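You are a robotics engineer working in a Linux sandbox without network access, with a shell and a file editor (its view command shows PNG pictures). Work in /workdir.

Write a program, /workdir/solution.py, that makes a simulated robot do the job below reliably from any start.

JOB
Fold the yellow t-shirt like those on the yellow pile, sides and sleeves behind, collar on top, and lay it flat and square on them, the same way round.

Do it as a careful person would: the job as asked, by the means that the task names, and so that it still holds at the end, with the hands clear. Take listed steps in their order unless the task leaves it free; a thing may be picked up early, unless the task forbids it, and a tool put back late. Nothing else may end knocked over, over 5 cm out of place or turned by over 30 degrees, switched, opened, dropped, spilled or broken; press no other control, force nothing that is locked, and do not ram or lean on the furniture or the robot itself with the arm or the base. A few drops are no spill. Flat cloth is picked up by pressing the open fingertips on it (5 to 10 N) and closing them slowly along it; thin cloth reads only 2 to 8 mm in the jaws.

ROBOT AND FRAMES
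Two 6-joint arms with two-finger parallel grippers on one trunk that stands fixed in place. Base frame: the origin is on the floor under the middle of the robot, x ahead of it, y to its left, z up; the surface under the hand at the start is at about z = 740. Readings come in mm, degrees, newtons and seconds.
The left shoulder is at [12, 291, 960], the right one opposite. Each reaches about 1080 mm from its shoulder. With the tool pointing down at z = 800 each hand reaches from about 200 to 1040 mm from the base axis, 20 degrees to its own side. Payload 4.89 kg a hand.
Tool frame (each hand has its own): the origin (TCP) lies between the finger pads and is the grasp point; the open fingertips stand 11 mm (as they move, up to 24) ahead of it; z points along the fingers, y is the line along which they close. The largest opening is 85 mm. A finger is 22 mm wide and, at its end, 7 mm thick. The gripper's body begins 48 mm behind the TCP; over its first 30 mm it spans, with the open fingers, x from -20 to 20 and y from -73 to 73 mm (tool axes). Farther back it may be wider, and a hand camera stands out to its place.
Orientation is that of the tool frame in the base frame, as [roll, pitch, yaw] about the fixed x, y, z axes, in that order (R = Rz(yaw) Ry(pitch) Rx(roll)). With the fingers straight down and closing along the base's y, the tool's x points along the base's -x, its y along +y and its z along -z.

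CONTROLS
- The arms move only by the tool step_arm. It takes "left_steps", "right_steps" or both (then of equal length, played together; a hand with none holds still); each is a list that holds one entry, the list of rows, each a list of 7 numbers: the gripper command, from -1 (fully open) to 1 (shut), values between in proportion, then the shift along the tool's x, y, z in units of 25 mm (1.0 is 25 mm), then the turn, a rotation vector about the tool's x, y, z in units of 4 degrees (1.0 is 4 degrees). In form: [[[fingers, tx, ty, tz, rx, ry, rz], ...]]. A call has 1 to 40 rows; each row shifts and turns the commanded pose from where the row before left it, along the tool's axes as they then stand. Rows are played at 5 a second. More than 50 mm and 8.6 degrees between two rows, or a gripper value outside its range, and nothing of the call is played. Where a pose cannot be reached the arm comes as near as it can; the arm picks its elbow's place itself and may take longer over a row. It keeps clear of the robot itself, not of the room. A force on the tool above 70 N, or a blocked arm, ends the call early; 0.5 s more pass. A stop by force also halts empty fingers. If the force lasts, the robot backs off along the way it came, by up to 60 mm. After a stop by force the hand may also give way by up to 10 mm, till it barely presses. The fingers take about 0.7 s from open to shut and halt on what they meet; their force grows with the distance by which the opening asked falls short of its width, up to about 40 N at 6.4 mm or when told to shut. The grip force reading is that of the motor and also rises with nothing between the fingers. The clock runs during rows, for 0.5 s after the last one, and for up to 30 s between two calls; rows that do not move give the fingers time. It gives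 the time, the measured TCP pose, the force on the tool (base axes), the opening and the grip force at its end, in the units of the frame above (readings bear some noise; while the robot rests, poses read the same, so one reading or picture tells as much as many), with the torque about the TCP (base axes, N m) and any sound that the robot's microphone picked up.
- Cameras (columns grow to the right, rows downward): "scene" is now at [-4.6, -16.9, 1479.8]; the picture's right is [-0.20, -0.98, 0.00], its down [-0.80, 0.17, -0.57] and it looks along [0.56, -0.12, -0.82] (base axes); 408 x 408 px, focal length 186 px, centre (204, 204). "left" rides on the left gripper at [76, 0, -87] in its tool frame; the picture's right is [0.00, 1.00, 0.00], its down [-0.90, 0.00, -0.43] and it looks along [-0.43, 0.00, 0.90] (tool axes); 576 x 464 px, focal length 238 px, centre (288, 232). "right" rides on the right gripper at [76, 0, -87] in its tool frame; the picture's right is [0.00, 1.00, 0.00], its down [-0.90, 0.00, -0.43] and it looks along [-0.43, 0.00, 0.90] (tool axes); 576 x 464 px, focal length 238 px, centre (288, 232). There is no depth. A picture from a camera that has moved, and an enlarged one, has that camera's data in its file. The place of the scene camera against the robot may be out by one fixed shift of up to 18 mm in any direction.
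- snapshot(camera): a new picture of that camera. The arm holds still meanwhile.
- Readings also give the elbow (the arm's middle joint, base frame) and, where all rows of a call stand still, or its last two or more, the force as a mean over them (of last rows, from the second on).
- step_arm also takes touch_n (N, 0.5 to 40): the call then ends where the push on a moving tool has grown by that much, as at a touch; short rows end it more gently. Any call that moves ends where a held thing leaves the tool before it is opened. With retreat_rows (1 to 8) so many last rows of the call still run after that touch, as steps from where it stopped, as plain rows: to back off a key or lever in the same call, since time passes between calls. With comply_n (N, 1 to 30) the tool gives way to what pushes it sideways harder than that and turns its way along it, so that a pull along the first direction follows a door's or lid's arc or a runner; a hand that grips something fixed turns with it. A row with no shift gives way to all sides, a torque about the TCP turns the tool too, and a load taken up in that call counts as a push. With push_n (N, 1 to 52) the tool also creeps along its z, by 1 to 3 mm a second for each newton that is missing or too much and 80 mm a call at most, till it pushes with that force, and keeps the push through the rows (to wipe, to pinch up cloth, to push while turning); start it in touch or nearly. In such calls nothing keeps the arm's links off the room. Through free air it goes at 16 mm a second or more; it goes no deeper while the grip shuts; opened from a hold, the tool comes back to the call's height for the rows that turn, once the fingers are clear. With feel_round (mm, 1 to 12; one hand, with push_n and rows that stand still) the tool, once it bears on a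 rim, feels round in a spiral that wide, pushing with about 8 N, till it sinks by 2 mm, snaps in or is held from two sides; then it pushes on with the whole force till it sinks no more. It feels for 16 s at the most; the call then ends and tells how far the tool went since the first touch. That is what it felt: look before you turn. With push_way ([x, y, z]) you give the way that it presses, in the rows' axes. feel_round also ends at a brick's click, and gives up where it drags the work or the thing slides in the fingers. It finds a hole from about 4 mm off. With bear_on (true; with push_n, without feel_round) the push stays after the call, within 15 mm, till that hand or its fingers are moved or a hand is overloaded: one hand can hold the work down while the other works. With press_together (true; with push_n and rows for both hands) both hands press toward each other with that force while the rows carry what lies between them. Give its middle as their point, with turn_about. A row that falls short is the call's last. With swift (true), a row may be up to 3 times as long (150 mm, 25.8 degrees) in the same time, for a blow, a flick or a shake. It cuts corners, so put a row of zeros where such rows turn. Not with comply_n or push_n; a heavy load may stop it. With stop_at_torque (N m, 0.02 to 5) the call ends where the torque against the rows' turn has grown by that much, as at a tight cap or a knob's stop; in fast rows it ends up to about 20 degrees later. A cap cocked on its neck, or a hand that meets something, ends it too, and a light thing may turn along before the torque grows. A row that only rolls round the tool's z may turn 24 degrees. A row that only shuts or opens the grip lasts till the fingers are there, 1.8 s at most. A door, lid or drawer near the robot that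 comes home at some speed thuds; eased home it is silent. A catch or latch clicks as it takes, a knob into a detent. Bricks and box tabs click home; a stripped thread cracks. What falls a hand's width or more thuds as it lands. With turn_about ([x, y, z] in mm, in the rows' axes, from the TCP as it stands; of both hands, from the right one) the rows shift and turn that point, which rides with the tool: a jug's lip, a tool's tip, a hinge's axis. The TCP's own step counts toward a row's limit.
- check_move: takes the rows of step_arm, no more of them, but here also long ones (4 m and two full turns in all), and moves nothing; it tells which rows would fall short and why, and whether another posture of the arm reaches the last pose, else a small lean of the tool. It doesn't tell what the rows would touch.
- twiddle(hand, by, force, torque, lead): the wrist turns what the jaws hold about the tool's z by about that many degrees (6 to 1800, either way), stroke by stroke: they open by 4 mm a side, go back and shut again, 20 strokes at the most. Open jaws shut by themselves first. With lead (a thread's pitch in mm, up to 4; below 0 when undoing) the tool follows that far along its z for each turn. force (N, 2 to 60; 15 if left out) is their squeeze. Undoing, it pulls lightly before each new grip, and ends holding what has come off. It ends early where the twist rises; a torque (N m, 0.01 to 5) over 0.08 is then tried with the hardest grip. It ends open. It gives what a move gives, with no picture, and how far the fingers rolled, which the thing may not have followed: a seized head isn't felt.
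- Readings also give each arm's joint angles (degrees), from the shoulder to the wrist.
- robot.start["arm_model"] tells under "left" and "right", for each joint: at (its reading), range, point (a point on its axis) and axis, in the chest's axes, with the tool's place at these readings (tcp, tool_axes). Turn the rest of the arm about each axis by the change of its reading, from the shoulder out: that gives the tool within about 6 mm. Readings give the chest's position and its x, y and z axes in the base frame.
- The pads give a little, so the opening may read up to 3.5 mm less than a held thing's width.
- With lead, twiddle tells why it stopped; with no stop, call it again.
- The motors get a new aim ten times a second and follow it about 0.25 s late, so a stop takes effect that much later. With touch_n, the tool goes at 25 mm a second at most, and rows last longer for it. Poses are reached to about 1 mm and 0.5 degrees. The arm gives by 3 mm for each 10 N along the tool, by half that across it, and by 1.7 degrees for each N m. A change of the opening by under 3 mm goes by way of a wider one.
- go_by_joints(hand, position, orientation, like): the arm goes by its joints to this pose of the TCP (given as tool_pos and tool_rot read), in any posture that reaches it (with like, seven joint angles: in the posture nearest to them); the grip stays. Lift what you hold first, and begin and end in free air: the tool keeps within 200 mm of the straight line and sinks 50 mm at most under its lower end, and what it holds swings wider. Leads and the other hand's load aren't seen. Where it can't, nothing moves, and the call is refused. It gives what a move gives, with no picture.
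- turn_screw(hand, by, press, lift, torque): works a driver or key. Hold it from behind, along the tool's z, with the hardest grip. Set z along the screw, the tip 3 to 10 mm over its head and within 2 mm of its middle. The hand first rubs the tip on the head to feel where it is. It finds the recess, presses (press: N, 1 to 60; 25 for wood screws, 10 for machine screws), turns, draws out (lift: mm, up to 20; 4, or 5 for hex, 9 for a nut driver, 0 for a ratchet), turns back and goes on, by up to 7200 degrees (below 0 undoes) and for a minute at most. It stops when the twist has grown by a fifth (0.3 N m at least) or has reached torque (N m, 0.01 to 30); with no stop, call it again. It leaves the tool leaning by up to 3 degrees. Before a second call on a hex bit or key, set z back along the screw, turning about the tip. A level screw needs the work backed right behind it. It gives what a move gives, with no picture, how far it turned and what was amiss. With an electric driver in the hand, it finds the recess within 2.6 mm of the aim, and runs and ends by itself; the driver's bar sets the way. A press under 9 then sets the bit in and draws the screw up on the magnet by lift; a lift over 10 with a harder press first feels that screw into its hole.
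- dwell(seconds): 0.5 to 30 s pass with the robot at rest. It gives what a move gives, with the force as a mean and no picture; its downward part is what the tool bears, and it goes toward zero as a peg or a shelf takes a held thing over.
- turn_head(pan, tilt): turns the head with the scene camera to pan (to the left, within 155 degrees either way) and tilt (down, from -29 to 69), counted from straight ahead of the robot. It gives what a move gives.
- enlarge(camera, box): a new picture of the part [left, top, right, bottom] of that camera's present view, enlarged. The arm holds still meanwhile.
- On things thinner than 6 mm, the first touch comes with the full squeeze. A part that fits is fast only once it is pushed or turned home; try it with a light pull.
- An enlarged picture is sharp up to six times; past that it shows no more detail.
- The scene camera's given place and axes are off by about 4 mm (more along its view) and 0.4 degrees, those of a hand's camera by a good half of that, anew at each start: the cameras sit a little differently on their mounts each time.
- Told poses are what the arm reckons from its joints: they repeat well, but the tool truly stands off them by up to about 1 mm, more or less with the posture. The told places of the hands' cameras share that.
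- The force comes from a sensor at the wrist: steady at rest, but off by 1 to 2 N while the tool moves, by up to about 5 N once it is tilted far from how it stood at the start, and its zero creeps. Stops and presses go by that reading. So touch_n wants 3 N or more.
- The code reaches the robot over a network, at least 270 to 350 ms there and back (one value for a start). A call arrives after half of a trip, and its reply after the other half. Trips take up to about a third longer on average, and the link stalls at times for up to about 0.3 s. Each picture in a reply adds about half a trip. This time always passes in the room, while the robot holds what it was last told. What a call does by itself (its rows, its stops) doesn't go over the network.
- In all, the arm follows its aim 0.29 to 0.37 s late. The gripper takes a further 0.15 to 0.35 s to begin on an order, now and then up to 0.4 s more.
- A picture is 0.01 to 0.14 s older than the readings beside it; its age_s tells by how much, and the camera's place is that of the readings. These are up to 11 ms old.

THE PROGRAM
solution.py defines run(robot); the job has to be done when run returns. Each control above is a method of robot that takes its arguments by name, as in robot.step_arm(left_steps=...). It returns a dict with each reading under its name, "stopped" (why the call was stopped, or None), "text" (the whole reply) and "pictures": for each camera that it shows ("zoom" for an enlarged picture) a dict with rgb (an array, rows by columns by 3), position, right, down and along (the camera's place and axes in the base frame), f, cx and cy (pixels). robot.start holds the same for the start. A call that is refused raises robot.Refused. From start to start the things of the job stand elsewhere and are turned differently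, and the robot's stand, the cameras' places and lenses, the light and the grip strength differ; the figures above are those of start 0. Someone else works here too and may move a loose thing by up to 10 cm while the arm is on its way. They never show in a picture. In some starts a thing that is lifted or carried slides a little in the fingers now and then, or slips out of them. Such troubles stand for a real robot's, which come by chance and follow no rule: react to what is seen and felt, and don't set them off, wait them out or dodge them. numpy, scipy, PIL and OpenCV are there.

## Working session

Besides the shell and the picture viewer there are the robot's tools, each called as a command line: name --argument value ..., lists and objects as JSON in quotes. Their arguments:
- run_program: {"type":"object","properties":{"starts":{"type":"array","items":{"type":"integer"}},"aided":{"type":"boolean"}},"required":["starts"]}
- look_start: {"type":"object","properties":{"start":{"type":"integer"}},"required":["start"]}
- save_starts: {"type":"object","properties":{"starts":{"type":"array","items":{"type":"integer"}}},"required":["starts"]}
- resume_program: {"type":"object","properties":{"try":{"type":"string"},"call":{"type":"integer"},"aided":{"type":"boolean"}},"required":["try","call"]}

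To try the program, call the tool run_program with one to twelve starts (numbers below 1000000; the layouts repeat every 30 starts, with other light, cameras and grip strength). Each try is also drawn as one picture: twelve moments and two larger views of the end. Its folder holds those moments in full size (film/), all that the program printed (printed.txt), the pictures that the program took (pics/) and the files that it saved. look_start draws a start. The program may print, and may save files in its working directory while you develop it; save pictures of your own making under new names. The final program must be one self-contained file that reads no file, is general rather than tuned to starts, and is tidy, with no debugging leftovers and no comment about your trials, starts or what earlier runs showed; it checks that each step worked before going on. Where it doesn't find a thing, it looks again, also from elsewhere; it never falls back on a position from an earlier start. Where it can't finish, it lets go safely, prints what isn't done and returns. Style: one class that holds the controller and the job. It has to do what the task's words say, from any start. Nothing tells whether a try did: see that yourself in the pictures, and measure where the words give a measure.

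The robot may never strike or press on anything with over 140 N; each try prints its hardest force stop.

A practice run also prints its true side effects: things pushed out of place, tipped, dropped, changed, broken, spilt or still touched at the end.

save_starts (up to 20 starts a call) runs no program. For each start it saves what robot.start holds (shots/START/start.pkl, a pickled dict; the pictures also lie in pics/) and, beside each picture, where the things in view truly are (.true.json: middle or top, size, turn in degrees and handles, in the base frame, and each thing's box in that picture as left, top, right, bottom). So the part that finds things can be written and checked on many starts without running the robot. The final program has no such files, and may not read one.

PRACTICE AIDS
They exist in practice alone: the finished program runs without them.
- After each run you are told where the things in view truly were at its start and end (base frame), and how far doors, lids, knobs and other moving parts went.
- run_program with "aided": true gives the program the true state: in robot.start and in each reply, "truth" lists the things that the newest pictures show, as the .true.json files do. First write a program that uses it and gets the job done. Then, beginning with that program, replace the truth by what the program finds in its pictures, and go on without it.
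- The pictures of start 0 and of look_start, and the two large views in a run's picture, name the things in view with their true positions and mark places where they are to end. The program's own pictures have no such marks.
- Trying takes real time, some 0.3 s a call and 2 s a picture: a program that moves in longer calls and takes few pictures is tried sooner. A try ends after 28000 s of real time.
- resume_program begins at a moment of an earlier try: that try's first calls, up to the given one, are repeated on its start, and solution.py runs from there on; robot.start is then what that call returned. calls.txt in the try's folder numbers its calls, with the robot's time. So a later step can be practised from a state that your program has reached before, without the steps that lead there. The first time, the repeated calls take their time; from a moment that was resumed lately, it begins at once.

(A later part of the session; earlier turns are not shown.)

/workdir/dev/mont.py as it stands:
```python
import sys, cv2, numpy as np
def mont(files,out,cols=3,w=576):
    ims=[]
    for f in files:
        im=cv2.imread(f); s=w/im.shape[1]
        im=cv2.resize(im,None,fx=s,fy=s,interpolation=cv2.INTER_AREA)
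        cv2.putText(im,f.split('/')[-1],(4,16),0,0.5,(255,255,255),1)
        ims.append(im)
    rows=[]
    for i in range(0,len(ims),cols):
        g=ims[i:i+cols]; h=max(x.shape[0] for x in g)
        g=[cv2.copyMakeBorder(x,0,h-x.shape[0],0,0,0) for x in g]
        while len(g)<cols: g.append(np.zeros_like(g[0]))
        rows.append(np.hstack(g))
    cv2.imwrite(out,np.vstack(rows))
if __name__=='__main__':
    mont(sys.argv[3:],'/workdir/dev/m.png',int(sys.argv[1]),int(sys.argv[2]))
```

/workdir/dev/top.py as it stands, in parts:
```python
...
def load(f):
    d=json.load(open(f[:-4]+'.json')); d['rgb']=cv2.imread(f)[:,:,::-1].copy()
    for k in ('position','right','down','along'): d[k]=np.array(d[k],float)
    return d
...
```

```bash
cd /workdir && sed -n 330,700p dev/main.py
```

```text
                    self.shirt, self.pile = shirt, pile
                    return
            if pan is not None:
                self.move({hand: (np.array([x, 380.0 * side, TABLE + 290]), tool, FULL_OPENING)
                           for hand, side in HANDS.items()}, hold=1)
                self.call("turn_head", pan=pan, tilt=55)
                views = self.look("scene", *HANDS)
        raise RuntimeError("the pile was not found" if shirt_score > 0.5 else "the shirt was not found lying smooth")

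    # ---------------------------------------------------------------- the pile

    def look_down_on_pile(self):
        """Two views from above, a little apart, with the left hand's camera."""
        tool = pointing_down(-axes(self.pile)[0])
        views = []
        for across in (60, -60):
            camera = spot(self.pile, -28, across, self.pile_top + 340)
            self.move({"left": (camera - tool @ CAMERA_IN_TOOL, tool, FULL_OPENING)}, hold=1)
            views += self.look("left")
        return views

    def find_print(self, views):
        """The chest print on top of the pile as (along, across, height); NaN if two views don't agree on one."""
        along, across = np.meshgrid(np.arange(-110, 111.0), np.arange(-90, 91.0))
        middle = (abs(along) < 70) & (abs(across) < 60)
        best, found = 0.45, np.full(3, np.nan)
        for z in np.arange(TABLE + 5, TABLE + 130):
            first, second = (self.sample(view, spot(self.pile, along, across, z), "grey") for view in views)
            both = middle & np.isfinite(first + second)
            likeness = np.corrcoef(first[both], second[both])[0, 1] if both.sum() > middle.sum() / 2 else 0.0
            if likeness > best:
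                detail = np.nan_to_num(abs(cv2.GaussianBlur(first, (0, 0), 2) - cv2.GaussianBlur(first, (0, 0), 6)))
                centre = cv2.GaussianBlur(detail, (0, 0), 28, borderType=cv2.BORDER_CONSTANT).argmax()
                best, found = likeness, np.array([along.flat[centre], across.flat[centre], z])
        return found

    def measure_pile(self):
        """Fixes the pile's place, size and height. Its print lies in a shallow hollow, its outline lower still."""
        for _ in range(4):
            views = self.look_down_on_pile()
            outline = box_outline(USUAL_PILE)
            place, score = self.search(views, outline, self.pile_top - 10, near=self.pile)
            if score < 0.45:
                self.survey()
                continue
            moved, self.pile = np.linalg.norm(place[:2] - self.pile[:2]), place
            height = self.find_print(views)[2]
            if moved < 35 and np.isfinite(height):
                self.pile, scale = self.refine(views, outline, place, height - 10, stretch=True)
                self.pile_size, self.pile_top, self.pile_print = USUAL_PILE * scale, height + 8, self.find_print(views)
                return
        raise RuntimeError("the pile could not be measured")

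    def pile_has_moved(self):
        """Looks past the hanging shirt and corrects the pile's place if it is no longer the same."""
        views = self.look(*HANDS)
        for view in views:
            view["cloth"][:, int(view["cx"]) - 70:int(view["cx"]) + 70] = np.nan
        outline = box_outline(self.pile_size)
        place, score = self.search(views, outline, self.pile_top - 12, near=self.pile)
        if score < 0.25:
            views = self.look("scene")
            place, score = self.search(views, outline, self.pile_top - 12, near=self.pile)
            if score < 0.4:
                raise RuntimeError("the pile was not found again")
        place, _ = self.refine(views, outline, place, self.pile_top - 12)
        if distance(outline, place, self.pile) < 15:
            return False
        self.pile = place
        return True

    # ---------------------------------------------------------------- the shirt on the table

    def fold_line(self, side, along):
        """How far from the shirt's middle line a side is folded."""
        return self.pile_size[1] / 2 - np.interp(along, list(SIDE_PINCH.values()), ALLOWANCE[side])

    def outline(self, folded):
        """The shirt's outline with these sides folded behind."""
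        halves = []
        for side in (1, -1):
            half = HALF_SHIRT
            if side in folded:
                half = [half[0], *((along, self.fold_line(side, along)) for along in (-1, 427)), *half[-4:]]
            halves.append(np.array(half, float) * (1, side))
        return np.vstack([halves[0], halves[1][-2:0:-1]])

    def loose_side(self):
        """The side that is to be folded next, or 0 when both are done."""
        return next((side for side in (1, -1) if side not in self.folded or side in self.untidy), 0)

    def along_side(self, side, out, z, opening):
        """Both hands in a line, closing across the shirt, `out` beyond a side's fold line."""
        tool = pointing_down(-axes(self.shirt)[0])
        return {hand: (spot(self.shirt, along, side * (self.fold_line(side, along) + out), z), tool, opening)
                for hand, along in SIDE_PINCH.items()}

    def hover(self, side):
        """Brings the hands over a side, or over the strip for side 0, without crossing them."""
        if side:
            station = self.along_side(side, -30, TABLE + 195, SIDE_OPENING)
        else:
            station = self.side_by_side(self.shirt, SHIRT_LENGTH / 2, 100, BITE[1], TABLE + 200, STRIP_OPENING)
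        if abs(self.pose("left")[1][:, 1] @ station["left"][1][:, 1]) < 0.5:
            self.move({hand: (spot(self.shirt, along, 130 * HANDS[hand], TABLE + 180), self.pose(hand)[1],
                              station[hand][2]) for hand, along in (("left", 20), ("right", 350))})
        self.move(station, hold=1)

    def fit_shirt(self, views, folded):
        """Place, score and faults of the outline with these sides folded."""
        outline, z = self.outline(folded), TABLE + 3 + 2 * len(folded)
        place, score = self.search(views, outline, z, near=self.shirt)
        if len(folded) < 2:
            place, _ = self.refine(views, outline, place, z)
        else:
            # The strip's size may be off, so its middle is taken from all four edges.
            place, scale = self.refine(views, outline, place, z, stretch=True, within=110)
            place = shifted(place, (scale[0] - 1) * SHIRT_LENGTH / 2, 0)
        return place, score, self.faults(views, outline, place, z, 20), folded

    def find_shirt(self, side):
        """Fixes the shirt's place from above, and sees whether the folds made so far have held."""
        for _ in range(4):
            self.hover(side)
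            views = self.look(*HANDS)
            shapes = [self.folded, *(self.folded - {undone} for undone in self.folded)]
            place, score, faults, folded = min((self.fit_shirt(views, shape) for shape in shapes),
                                               key=lambda fit: fit[2].sum() - 50 * fit[1])
            if score < 0.4 or faults.sum() > 70:
                self.survey()
                continue
            self.folded, outline = folded, self.outline(folded)
            moved, self.shirt = distance(outline, place, self.shirt), place
            if moved < 50:
                facing = probes(outline)[1][:, 1]
                self.untidy |= {done for done in folded
                                if self.attempts[done] < 2 and (faults[0] & (facing * done > 0.95)).sum() > 3}
                self.flaws = faults.any(axis=0)
                return
        raise RuntimeError("the shirt was not found lying smooth")

    def pinch(self, station, force, least_gap):
        """Pinches the cloth up at a station's points. Returns False if the shirt has been moved meanwhile."""
        points = {hand: point for hand, (point, _, _) in station.items()}
        tools = {hand: tool for hand, (_, tool, _) in station.items()}
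        opening = station["left"][2]
        self.press(points, tools, opening, force + 1)
        faults = self.faults(self.look(*HANDS), self.outline(self.folded), self.shirt, points["left"][2], 14)
        if (faults.any(axis=0) & ~self.flaws).sum() > 5:
            return False
        for attempt in range(3):
            if attempt:
                self.grip(opening, hold=1, hands=points)
                self.press(points, tools, opening, force + 1)
            self.grip(0.0, round(opening / 10), hold=2, hands=points, push_n=force)
            points = {hand: point for hand, point in points.items() if self.gap(hand) < least_gap}
            if not points:
                return True
            force += 1
        raise RuntimeError("the fingers got no hold of the cloth")

    def fold_side(self, side):
        """Lifts a side by its fold line and draws it outward as it comes down, so that its flap goes under."""
        if not self.pinch(self.along_side(side, 0, TABLE + 3, SIDE_OPENING), 6, 2.2):
            return
        z = np.mean([self.pose(hand)[0][2] for hand in HANDS])
        shift = 30.0
        if not self.folded:
            # The first fold also draws the shirt towards the pile, which brings its other side into easy reach.
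            corners = spot(self.pile, *box_outline(self.pile_size).T, 0.0)
            room = min((corners - spot(self.shirt, 0, self.fold_line(side, 0), 0.0)) @ axes(self.shirt)[1])
            shift = float(np.clip(room - 110, 45, 110))

        def at(out, height, opening=0.0):
            return self.along_side(side, out, z + height, opening)

        if not (self.carry(at(-10, 30), at(shift - 190, 162), step=20.0, hold=2)
                and self.carry(at(shift - 10, 8), at(shift, 6), step=15.0, hold=1)):
            shift = 0.0
            self.move(at(shift, 6), step=15.0)
        self.grip(SIDE_OPENING, hold=1)
        self.move(at(shift + 15, 40, SIDE_OPENING), at(shift, 120, SIDE_OPENING))
        self.shirt = shifted(self.shirt, 0, side * shift)
        self.folded.add(side)
        self.untidy.discard(side)
        self.attempts[side] += 1

    def lift_strip(self):
        """Lifts the strip where the pile's length wants its fold; tells whether it now hangs from both hands."""
        if (self.flaws & (abs(probes(self.outline(self.folded))[1][:, 1]) > 0.95)).sum() > 25:
            raise RuntimeError("the sides do not lie straight behind")
        along = SHIRT_LENGTH - self.pile_size[0]
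        if not self.pinch(self.side_by_side(self.shirt, along, *BITE, TABLE + 6, STRIP_OPENING), 8, 4.5):
            return False
        if self.carry(self.side_by_side(self.shirt, along, CARRY[0], BITE[1], TABLE + 85, 0.0),
                      self.side_by_side(self.shirt, along, *CARRY, self.pile_top + 264, 0.0), step=30.0):
            return True
        self.let_go()
        return False

    # ---------------------------------------------------------------- the job

    def fold(self):
        """Folds both sides behind, again if a look shows that one did not stay, and lifts the strip."""
        for _ in range(9):
            side = self.loose_side()
            self.find_shirt(side)
            if side != self.loose_side():
                continue
            if side:
                self.fold_side(side)
            elif self.lift_strip():
                return
        raise RuntimeError("the folds would not stay")

    def lay_on_pile(self):
        """Sets the hanging ends on the pile's far edge and draws the fold down to its near edge."""
        def at(along, height, opening=0.0, tilt=0.0):
            return self.side_by_side(self.pile, along, *CARRY, self.pile_top + tip_length(0.0) + height, opening, tilt)

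        far, near = self.pile_size[0] / 2 + 1, 8 - self.pile_size[0] / 2
        for _ in range(4):
            tilt = next((tilt for tilt in (0, 15) if self.in_reach(at(far, 240, tilt=tilt))), 30)
            if not self.carry(at(far, 240, tilt=tilt), step=35.0, hold=2):
                raise RuntimeError("the shirt slipped on the way to the pile")
            if not self.pile_has_moved():
                break
        else:
            raise RuntimeError("the pile was not seen at rest")
        if not self.carry(at(far, 200, tilt=tilt), at(near + 38, 24), at(near + 30, 18), step=20.0, hold=1):
            self.move(at(near + 30, 18), step=20.0)
        self.grip(SIDE_OPENING, hold=1)
        self.move(at(near + 5, 42, SIDE_OPENING), at(near + 5, 70, SIDE_OPENING))

    def pat_flat(self):
        """Presses the folds down with the fingertips and takes the hands away."""
        def at(along, across, height):
            z = self.pile_top + tip_length(PAT_OPENING) + height
            return self.side_by_side(self.pile, along, across, 10, z, PAT_OPENING)

        for along, across in PATS:
            self.move(at(along, across, 55), at(along, across, 26), step=25.0)
            self.grip(PAT_OPENING, 10, push_n=8)
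            self.move(at(along, across, 55), step=25.0)
        self.move(at(0, 110, 170))
        self.move({"right": (spot(self.pile, -100, -400, TABLE + 230), pointing_down(-axes(self.pile)[0]),
                             FULL_OPENING)})

    def inspect(self):
        """Checks from above that the pile is one flat shirt higher, chest up, and has kept its outline."""
        views = self.look_down_on_pile()
        change = self.find_print(views) - self.pile_print
        if not 15 < change[2] < 55:
            raise RuntimeError("the shirt does not lie flat on the pile")
        if abs(change[:2]).max() > 35:
            raise RuntimeError("the shirt's chest does not lie where those on the pile have theirs")
        if self.faults(views, box_outline(self.pile_size), self.pile, self.pile_top + 5, 22).sum() > 3:
            raise RuntimeError("the shirt's edges are not in line with the pile's")

    def run(self):
        start_views = [self.view_of(*item) for item in self.robot.start["pictures"].items()]
        steps = [("find the shirt and the pile", lambda: self.survey(start_views)),
                 ("measure the pile", self.measure_pile),
                 ("fold the shirt", self.fold),
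                 ("lay it on the pile", self.lay_on_pile),
                 ("pat it flat", self.pat_flat),
                 ("see it lie flat and square", self.inspect)]
        for number, (_, step) in enumerate(steps):
            try:
                step()
            except (RuntimeError, self.robot.Refused) as trouble:
                print(f"Not done: {', '.join(name for name, _ in steps[number:])}. Reason: {trouble}.")
                try:
                    self.let_go()
                except self.robot.Refused as refusal:
                    print(f"The hands could not be lifted clear: {refusal}.")
                return
        print("Done: the folded shirt lies flat and square on the pile.")


def run(robot):
    ShirtFolder(robot).run()
```

```bash
cd /workdir; ls; ls dev; cat dev/ends.py; cat dev/wrap.py; cat dev/mk2.sh
```

```text
__pycache__
dev
pics
runs
shots
solution.py
start0
__pycache__
avg.png
cams.py
col.py
e1.py
e2.py
e3.py
e4.py
e5.py
e6.py
e7.py
e8.py
ends.py
flips.py
hmap.py
kin.py
last.sh
layouts.py
lib.py
m.png
main.py
main_v1.py
mk.sh
mk2.sh
mont.py
outl.py
ov0.png
ov1.png
ov2.png
ov3.png
overview.py
reach.py
stages.py
strips.py
t1.py
t2.py
t_checks.py
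t_print.py
t_survey.py
top.py
wrap.py
wrap_v1.py
x1.py
x2.py
x3.py
x4.py
x5.py
x6.py
from top import *
import re
ims=[]
runs=[r for p in sys.argv[1:] for r in glob.glob(f'/workdir/runs/{p}*')]
def var(r):
    m=re.search(r'VARIANT (\S+)',open(r+'/log.txt').read()) if os.path.exists(r+'/log.txt') else None
    return m.group(1) if m else ''
for run in sorted(runs,key=lambda r:(var(r),int(r.split('start')[1]))):
    f=sorted(glob.glob(run+'/pics/*_left.png'))[-1]
    try: pl=truepile(run)
    except Exception as e: print(run,e); continue
    p=load(f); im,px=rect(p,pl,788,(-150,150),(-135,135),0.8)
    v=ShirtFolder.view_of('x',p); A,L=np.meshgrid(np.arange(-160,160.),np.arange(-150,150.),indexing='ij')
    m=(np.nan_to_num(ShirtFolder.sample(v,spot(pl,A,L,788)))>0.5).astype('u1')
    ct=max(cv2.findContours(m,0,1)[0],key=len); m=cv2.drawContours(np.zeros_like(m),[ct],0,1,-1)>0
    w=lambda a0,a1:(int(L[m&(A>a0)&(A<a1)].max()),int(L[m&(A>a0)&(A<a1)].min())) if (m&(A>a0)&(A<a1)).any() else None
    T=[t for T in truths(run) for t in T['things'] if t['name']=='yellow t-shirt'][-1] if os.path.exists(run+'/truth.jsonl') else {'top_z':782}
    print(run.split('/')[-1],'v',var(run),'along',int(A[m].min()),int(A[m].max()),'across: fold',w(-100,-60),'mid',w(-30,30),'shoulder',w(40,100),'top',T['top_z']-782)
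    cv2.rectangle(im,px(114.5,94.5),px(-114.5,-94.5),(255,0,0),1); cv2.putText(im,run.split('start')[1]+' v'+var(run),(3,14),0,.5,(255,255,255)); ims.append(im)
grid(ims,4)


# ---- dev wrapper (logging only)
np.set_printoptions(precision=2, suppress=True, linewidth=200)
def log(*a):
    with open("log.txt", "a") as f: print(*a, file=f)
class Dev(ShirtFolder):
    truth = None; ncall = 0; fresh = True; tp = None
    def call(self, control, **a):
        r = super().call(control, **a); self.ncall += 1
        if r.get("truth"): self.truth = r["truth"]; self.fresh = True; self.keep(r["truth"])
        if control == "step_arm":
            o = {k: v for k, v in a.items() if not k.endswith("_steps")}
            n = len(next(v for k, v in a.items() if k.endswith("_steps"))[0])
            log("   .%d t%.1f n%d" % (self.ncall, r["time_s"], n), o or "", *["| %s %s Fz%.0f w%.1f g%.0f" % (h[0], np.round(r[h + "_tool_pos"]).astype(int), r[h + "_force"][2], r[h + "_gripper_width"], r[h + "_finger_force"]) for h in HANDS], "STOP " + r["stopped"].split("; the commanded")[0] if r["stopped"] else "")
        return r
    def keep(self, truth):
        import json
        with open("truth.jsonl", "a") as f: f.write(json.dumps({"call": self.ncall, "t": self.now["time_s"], "things": truth}) + "\n")
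    def note(self, tag, *what):
        log(tag.upper(), "#%d t%.1f" % (self.ncall, self.now["time_s"]), *[w if isinstance(w, (str, set, bool)) else np.round(w, 3) for w in what])
        truth = self.truth or self.robot.start.get("truth")
        if not truth or not self.fresh or self.shirt is None: return
        self.fresh = False
        def loc(place, P, z):
            a, l = axes(place); return [[round((p - spot(place, 0, 0, z)) @ v) for v in (a, l, UP)] for p in np.array(P, float)]
        piles = [t for t in truth if t["name"].startswith("folded") and t["centre"][2] > 765]
        if piles: self.tp = np.array([*piles[0]["centre"][:2], np.radians(piles[0]["yaw"] + 90)])
        for t in truth:
            if t["name"] == "yellow t-shirt" and tag != "pile":
                place, z = (self.tp, 782) if tag in ("end", "released", "patted") else (self.shirt, TABLE)
                log("     TRUE", "own", loc(place, t["own_corners"], z), "neck", loc(place, [t["neck"]], z), "outline", loc(place, t["corners"], z), "top", t["top_z"] - z)
    def survey(self, views=None):
        super().survey(views); self.note("survey", self.shirt, self.pile)
    def measure_pile(self):
        super().measure_pile(); self.note("pile", self.pile, self.pile_top, self.pile_size)
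    def fit_shirt(self, views, folded):
        r = super().fit_shirt(views, folded); log("  fit", folded, r[0], "%.2f" % r[1], r[2].sum(axis=1)); return r
    def find_shirt(self, side):
        super().find_shirt(side); self.note("shirt", self.shirt, self.folded, self.untidy)
    def pinch(self, *a):
        r = super().pinch(*a); self.note("pinch", r, [self.gap(h) for h in HANDS]); return r
    def carry(self, *a, **k):
        r = super().carry(*a, **k); self.note("carry", bool(r), [self.gap(h) for h in HANDS]); return r
    def pile_has_moved(self):
        r = super().pile_has_moved(); self.note("repile", r, self.pile); return r
    def inspect(self):
        try: super().inspect()
        finally: self.note("end")
    def let_go(self):
        super().let_go(); self.look(*HANDS); self.note("letgo")

LAY=[[275.5, -211.5, 5.0, 529.0, 237.0, 11.0], [248.5, -190.0, -7.8, 451.0, 255.0, -3.0], [255.0, -334.5, 6.0, 487.0, 121.0, 2.0], [284.0, -215.5, 0.7, 479.0, 224.0, 5.0], [276.5, -258.0, 7.7, 518.0, 226.0, -14.0], [285.0, -158.0, -9.7, 618.0, 230.0, 12.0], [288.0, -214.0, -2.5, 575.0, 257.0, -10.0], [260.0, -163.5, -12.4, 582.0, 236.0, 15.0], [281.0, -292.5, -2.3, 519.0, 115.0, 18.0], [266.5, -197.5, -7.5, 428.0, 228.0, -12.0], [320.0, -180.0, -2.0, 615.0, 220.0, 8.0], [320.5, -345.5, 10.9, 594.0, 131.0, -6.0], [271.0, -239.5, 3.5, 580.0, 234.0, 12.0], [264.5, -169.0, -13.0, 630.0, 223.0, 3.0], [219.5, -162.5, -1.6, 544.0, 245.0, -5.0], [282.5, -185.0, -7.1, 573.0, 238.0, -27.0], [233.5, -208.0, 7.1, 493.0, 219.0, -5.0], [264.5, -249.0, 7.1, 576.0, 243.0, 3.0], [332.5, -223.0, 1.8, 656.0, 227.0, -24.0], [256.5, -219.0, 7.5, 493.0, 228.0, -3.0], [235.5, -193.5, -1.1, 553.0, 228.0, 2.0], [329.0, -156.0, -7.8, 657.0, 260.0, -4.0], [314.0, -166.0, 0.3, 469.0, 213.0, 14.0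], [270.0, -190.5, -8.5, 498.0, 251.0, 24.0], [301.0, -169.5, 0.3, 460.0, 253.0, 3.0], [369.0, -187.5, -3.4, 649.0, 252.0, -13.0], [268.5, -178.0, -7.4, 511.0, 245.0, 8.0], [299.5, -225.5, -0.9, 589.0, 243.0, -8.0], [295.0, -197.0, 3.2, 569.0, 232.0, -6.0], [296.0, -238.5, 2.7, 441.0, 269.0, -10.0]]

def layout(robot):
    f = ShirtFolder(robot); f.survey([f.view_of(*i) for i in robot.start["pictures"].items()])
    return int(np.argmin([np.hypot(*(f.shirt[:2] - L[:2])) + np.hypot(*(f.pile[:2] - L[3:5])) + 2 * abs(np.degrees(f.pile[2]) - L[5]) + 3 * abs(np.degrees(f.shirt[2]) - L[2]) for L in LAY]))
def run(robot):
    Dev(robot).run()
#!/bin/bash
# mk2.sh [extra.py] : solution.py = main.py + logging wrapper (+ extra)
cd /workdir; cat dev/main.py dev/wrap.py "$@" > solution.py; python3 -m py_compile solution.py
```

```bash
cd /workdir/dev && cat outl.py; ls ../runs | tr '\n' ' '; python3 outl.py 020 2>&1 | tail -30
```

```text
import sys,glob,re,ast,numpy as np
A=[]
for f in sorted(r for p in sys.argv[1:] for r in glob.glob(f'/workdir/runs/{p}*/log.txt')):
    t=open(f).read(); v=re.search(r'VARIANT (\S+)',t); row=[]
    for tag in ('RELEASED','END'):
        m=re.search(tag+r'[^\n]*\n(?:     TRUE pile[^\n]*\n)?     TRUE[^\n]*own (\[.*?\]\]) neck (\[.*?\]\]) outline (\[.*?\]\]) top (\S+)',t)
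        if not m: break
        o=np.array(ast.literal_eval(m.group(3))); n=ast.literal_eval(m.group(2))[0]; w=np.array(ast.literal_eval(m.group(1)))
        row.append([o[:,0].min(),o[:,0].max(),o[:,1].max(),o[:,1].min(),n[0],n[1],w[:2,0].max(),float(m.group(4))])
    if len(row)==2:
        print(f.split('/')[-2].replace('_start',' '),v.group(1) if v else '',*[' '.join('%4d'%x for x in r)+' |' for r in row]); A.append(row)
print('near far left right neck neckx hem top'); print(np.round(np.median(A,axis=0)),np.round(np.std(A,axis=0)))
002_start1 004_start0 005_start0 006_start0 007_start0 008_start0 009_start0 010_start0 011_start0 012_start0 013_start0 014_start18 014_start3 014_start8 015_start0 015_start1 015_start10 015_start11 015_start12 015_start14 015_start2 015_start4 015_start5 015_start6 015_start7 015_start9 016_start13 016_start15 016_start16 016_start17 016_start19 016_start20 016_start21 016_start22 016_start23 016_start24 016_start26 016_start44 017_start25 017_start27 017_start28 017_start29 017_start30 017_start32 017_start36 017_start42 017_start47 017_start50 017_start52 017_start53 018_start100 018_start101 018_start102 018_start103 018_start104 018_start105 018_start106 018_start107 018_start108 018_start109 018_start110 018_start111 019_start60 019_start61 019_start62 019_start63 019_start64 019_start65 019_start66 019_start67 019_start68 019_start69 019_start70 019_start71 020_start72 020_start73 020_start74 020_start75 020_start76 020_start77 020_start78 020_start79 020_start80 020_start81 020_start82 020_start83 020 72 0 -105   93  105  -86   98    3   75   40 | -113   96  105  -84   97    3   76   31 |
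020 73 1 -103  101   87  -92  105  -13   63   41 | -106  101   88  -91  109  -12   64   38 |
020 74 2 -100   99   89  -81   97    2   82   38 | -106  107   91  -81  103    5   91   31 |
020 75 0 -113  101  102  -77   98    3   53   41 | -116   96  100  -86  102    1   55   38 |
020 76 1  -96  112   77  -81  105  -12   70   42 |  -99  107   79  -89  111  -11   74   39 |
020 77 2  -98  108   93  -85  114   -5   66   39 |  -98  112  100  -86  117   -5   73   33 |
020 78 0 -110  103   89  -83  101   -1   62   36 | -112  103   89  -81  102   -1   62   36 |
020 79 1 -100  106   86  -83  103   -5   87   42 | -102  102   94  -81  107   -3   88   37 |
020 80 2  -91  118   93  -80  116   -6   86   44 |  -95  131   95  -81  118   -4   83   38 |
020 81 0  -98  112   85  -81  110   -3   67   42 | -105  108   84  -83  114   -4   68   39 |
020 82 1 -148   63   89  -80   46   -5   23   42 | -145   61   90  -79   53   -4   26   36 |
near far left right neck neckx hem top
[[-100.  103.   89.  -81.  103.   -5.   67.   41.]
 [-106.  103.   91.  -83.  107.   -4.   73.   37.]] [[15. 14.  7.  4. 18.  5. 17.  2.]
 [13. 16.  7.  4. 17.  5. 17.  3.]]
```

```bash
cd /workdir && ls shots/0 shots/0/pics; python3 - <<'E'
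import json,glob
f=glob.glob('/workdir/shots/0/pics/*scene*.true.json')[0]
for t in json.load(open(f)) if isinstance(json.load(open(f)),list) else json.load(open(f)).get('things',[]):
    if 'shirt' in t['name'] or 'pile' in t['name'] or 'fold' in t['name']: print(t)
E
```

```text
shots/0:
pics
start.pkl

shots/0/pics:
000_left.json
000_left.png
000_left.true.json
000_right.json
000_right.png
000_right.true.json
000_scene.json
000_scene.png
000_scene.true.json
{'name': 'yellow t-shirt', 'centre': [506.0, -191.0, 742.0], 'corners': [[261.0, -46.0, 742.0], [290.0, -377.0, 742.0], [642.0, -433.0, 743.0], [598.0, 70.0, 743.0]], 'top_z': 748.0, 'own_corners': [[261.0, -46.0, 742.0], [290.0, -377.0, 742.0], [642.0, -433.0, 743.0], [598.0, 70.0, 743.0]], 'lies_open': 1.0, 'neck': [708.0, -174.0, 742.0], 'box': [161, 165, 271, 251]}
{'name': 'folded yellow t-shirt', 'centre': [529.0, 237.0, 771.0], 'size': [189.0, 229.0, 21.0], 'yaw': -79.0, 'tilt': 0, 'foot_top_z': [761.0, 782.0], 'box': [103, 185, 149, 231]}
{'name': 'folded yellow t-shirt', 'centre': [539.0, 249.0, 750.0], 'size': [189.0, 229.0, 21.0], 'yaw': -82.0, 'tilt': 0, 'foot_top_z': [738.0, 762.0], 'box': [106, 218, 148, 232]}
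```

```bash
cd /workdir && grep -h "TRUE" runs/020_start7[2-9]/log.txt runs/020_start8[01]/log.txt | wc -l; for r in runs/020_start7[2-9] runs/020_start8[01]; do grep -A1 "^END" $r/log.txt | tail -1; done
```

```text
220
     TRUE own [[76, 2, 7], [70, -19, 16], [33, 62, 17], [60, -29, 17]] neck [[97, 3, 2]] outline [[-109, 82, 9], [-113, -76, 13], [96, -84, 8], [82, 105, -9]] top 31.0
     TRUE own [[33, 4, 1], [64, -19, 5], [31, 55, 12], [37, -16, 13]] neck [[109, -12, 1]] outline [[-101, 85, 6], [-106, -75, 13], [98, -91, 6], [101, 88, 4]] top 38.0
     TRUE own [[91, 26, 4], [91, -24, 6], [24, 57, 13], [39, -41, 12]] neck [[103, 5, 2]] outline [[-100, -81, 8], [107, -63, 4], [97, 91, 2], [-106, 75, 10]] top 31.0
     TRUE own [[55, 7, 3], [41, -6, 7], [25, 60, 13], [33, -44, 17]] neck [[102, 1, 1]] outline [[-116, -75, 19], [96, -86, 3], [88, 100, 4], [-108, 89, 16]] top 38.0
     TRUE own [[50, 9, 1], [74, -20, 12], [29, 39, 18], [53, -2, 17]] neck [[111, -11, 1]] outline [[-98, -76, 11], [106, -89, 0], [107, 76, 8], [-99, 79, 9]] top 39.0
     TRUE own [[73, 13, 3], [68, -11, 9], [32, 57, 15], [51, -38, 16]] neck [[117, -5, -1]] outline [[-98, 86, 16], [-98, -82, 11], [112, -86, 1], [98, 100, 3]] top 33.0
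     TRUE own [[62, 10, 7], [58, -4, 9], [24, 35, 13], [26, -50, 16]] neck [[102, -1, 1]] outline [[-110, -81, 16], [103, -80, 7], [96, 89, 7], [-112, 74, 20]] top 36.0
     TRUE own [[72, 21, 2], [88, -19, 11], [53, 50, 19], [41, 7, 16]] neck [[107, -3, 1]] outline [[-102, -81, 8], [102, -81, 7], [93, 94, 0], [-100, 86, 13]] top 37.0
     TRUE own [[53, 10, 1], [83, -26, 3], [28, 43, 14], [37, -7, 7]] neck [[118, -4, -1]] outline [[-92, 85, 7], [-95, -81, 17], [131, -59, -6], [104, 95, 6]] top 38.0
     TRUE own [[51, -2, 1], [68, -28, 8], [26, 41, 14], [32, -37, 13]] neck [[114, -4, 0]] outline [[-105, -80, 14], [108, -83, 3], [103, 84, 3], [-104, 78, 9]] top 39.0
```

View /workdir/start0/pics/000_scene.png

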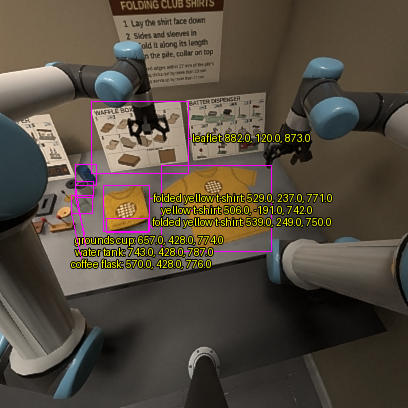

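```bash
cd /workdir && ls pics | head -30; ls runs/002_start1 runs/002_start1/pics runs/004_start0/pics | head -60; find runs -name '*zoom*.png' | head
```

```text
runs/002_start1:
pics

runs/002_start1/pics:
000_left.json
000_left.png
000_right.json
000_right.png
000_scene.json
000_scene.png

runs/004_start0/pics:
000_left.json
000_left.png
000_right.json
000_right.png
000_scene.json
000_scene.png
002_left.json
002_left.png
003_zoom.json
003_zoom.png
004_zoom.json
004_zoom.png
005_zoom.json
005_zoom.png
006_zoom.json
006_zoom.png
009_left.json
009_left.png
014_left.json
014_left.png
018_right.json
018_right.png
020_scene.json
020_scene.png
021_zoom.json
021_zoom.png
runs/008_start0/pics/051_zoom.png
runs/008_start0/pics/037_zoom.png
runs/008_start0/pics/060_zoom.png
runs/008_start0/pics/046_zoom.png
runs/008_start0/pics/049_zoom.png
runs/006_start0/pics/035_zoom.png
runs/009_start0/pics/057_zoom.png
runs/009_start0/pics/051_zoom.png
runs/009_start0/pics/065_zoom.png
runs/009_start0/pics/054_zoom.png
```

```bash
cd /workdir && python3 dev/mont.py 2 1200 runs/004_start0/pics/00[3-6]_zoom.png
```

```text
(no output)
```

View /workdir/dev/m.png

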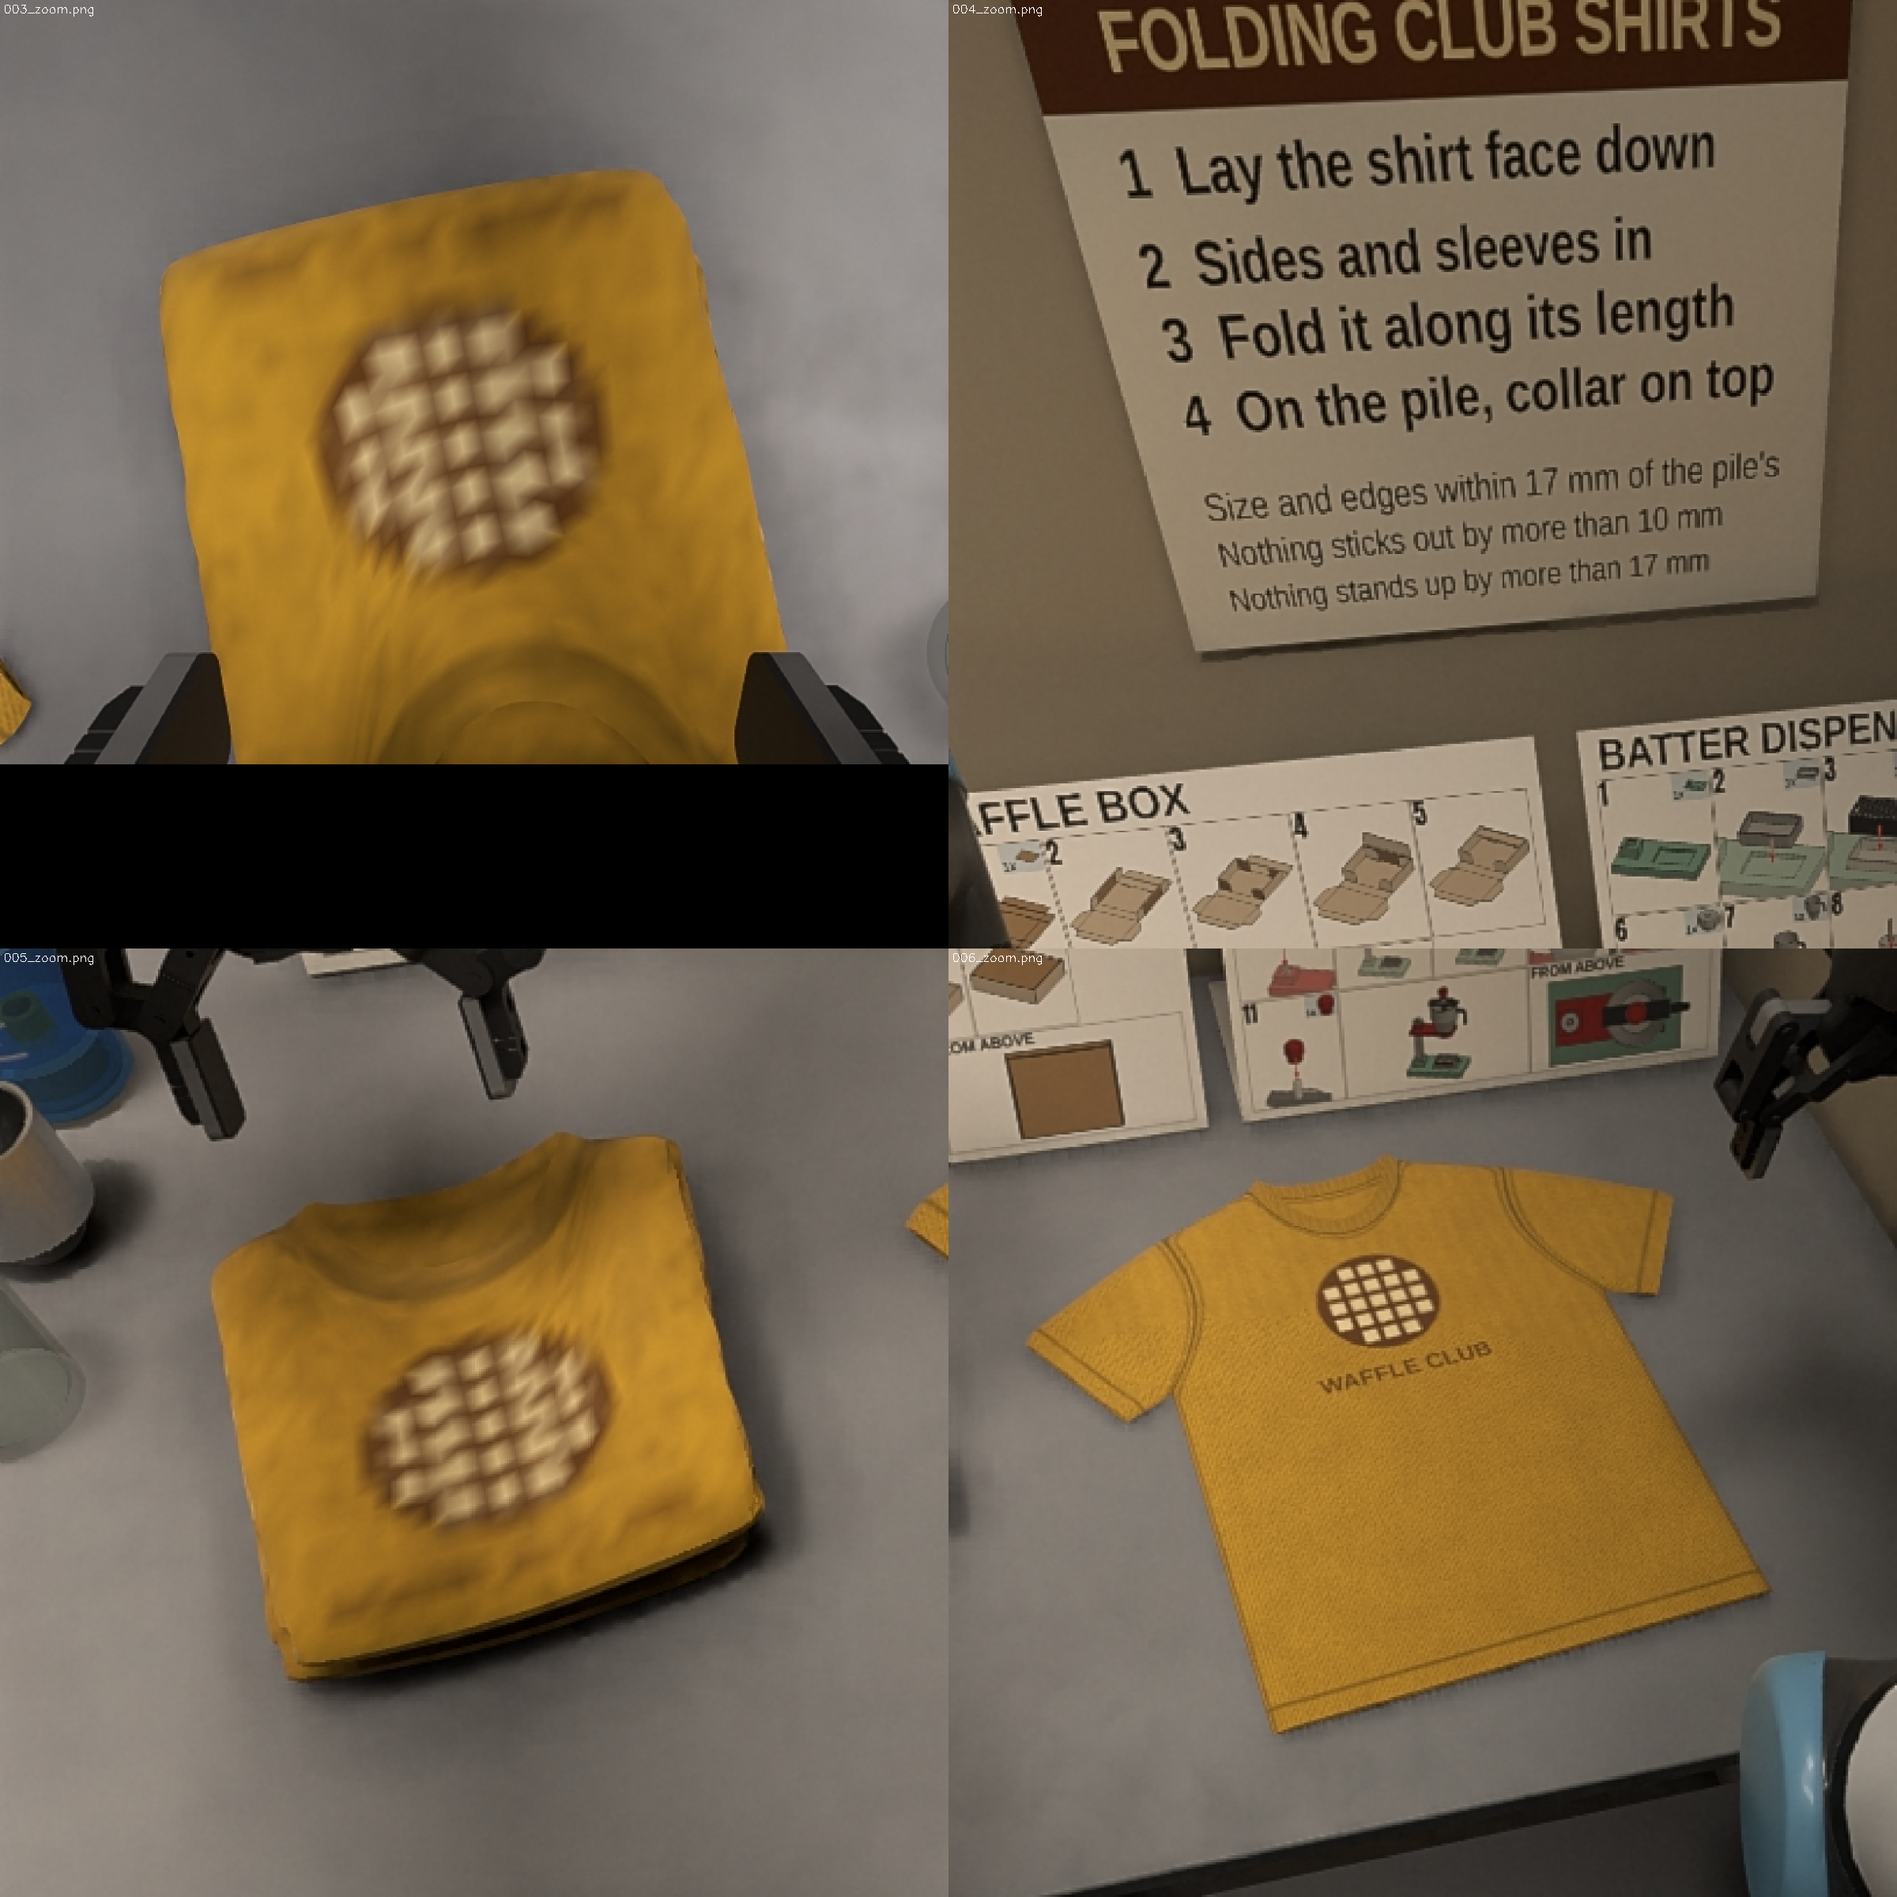

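```bash
cd /workdir && cp dev/main.py solution.py && python3 -m py_compile solution.py && (python3 -m pyflakes solution.py 2>/dev/null || true)
```

```text
(no output)
```

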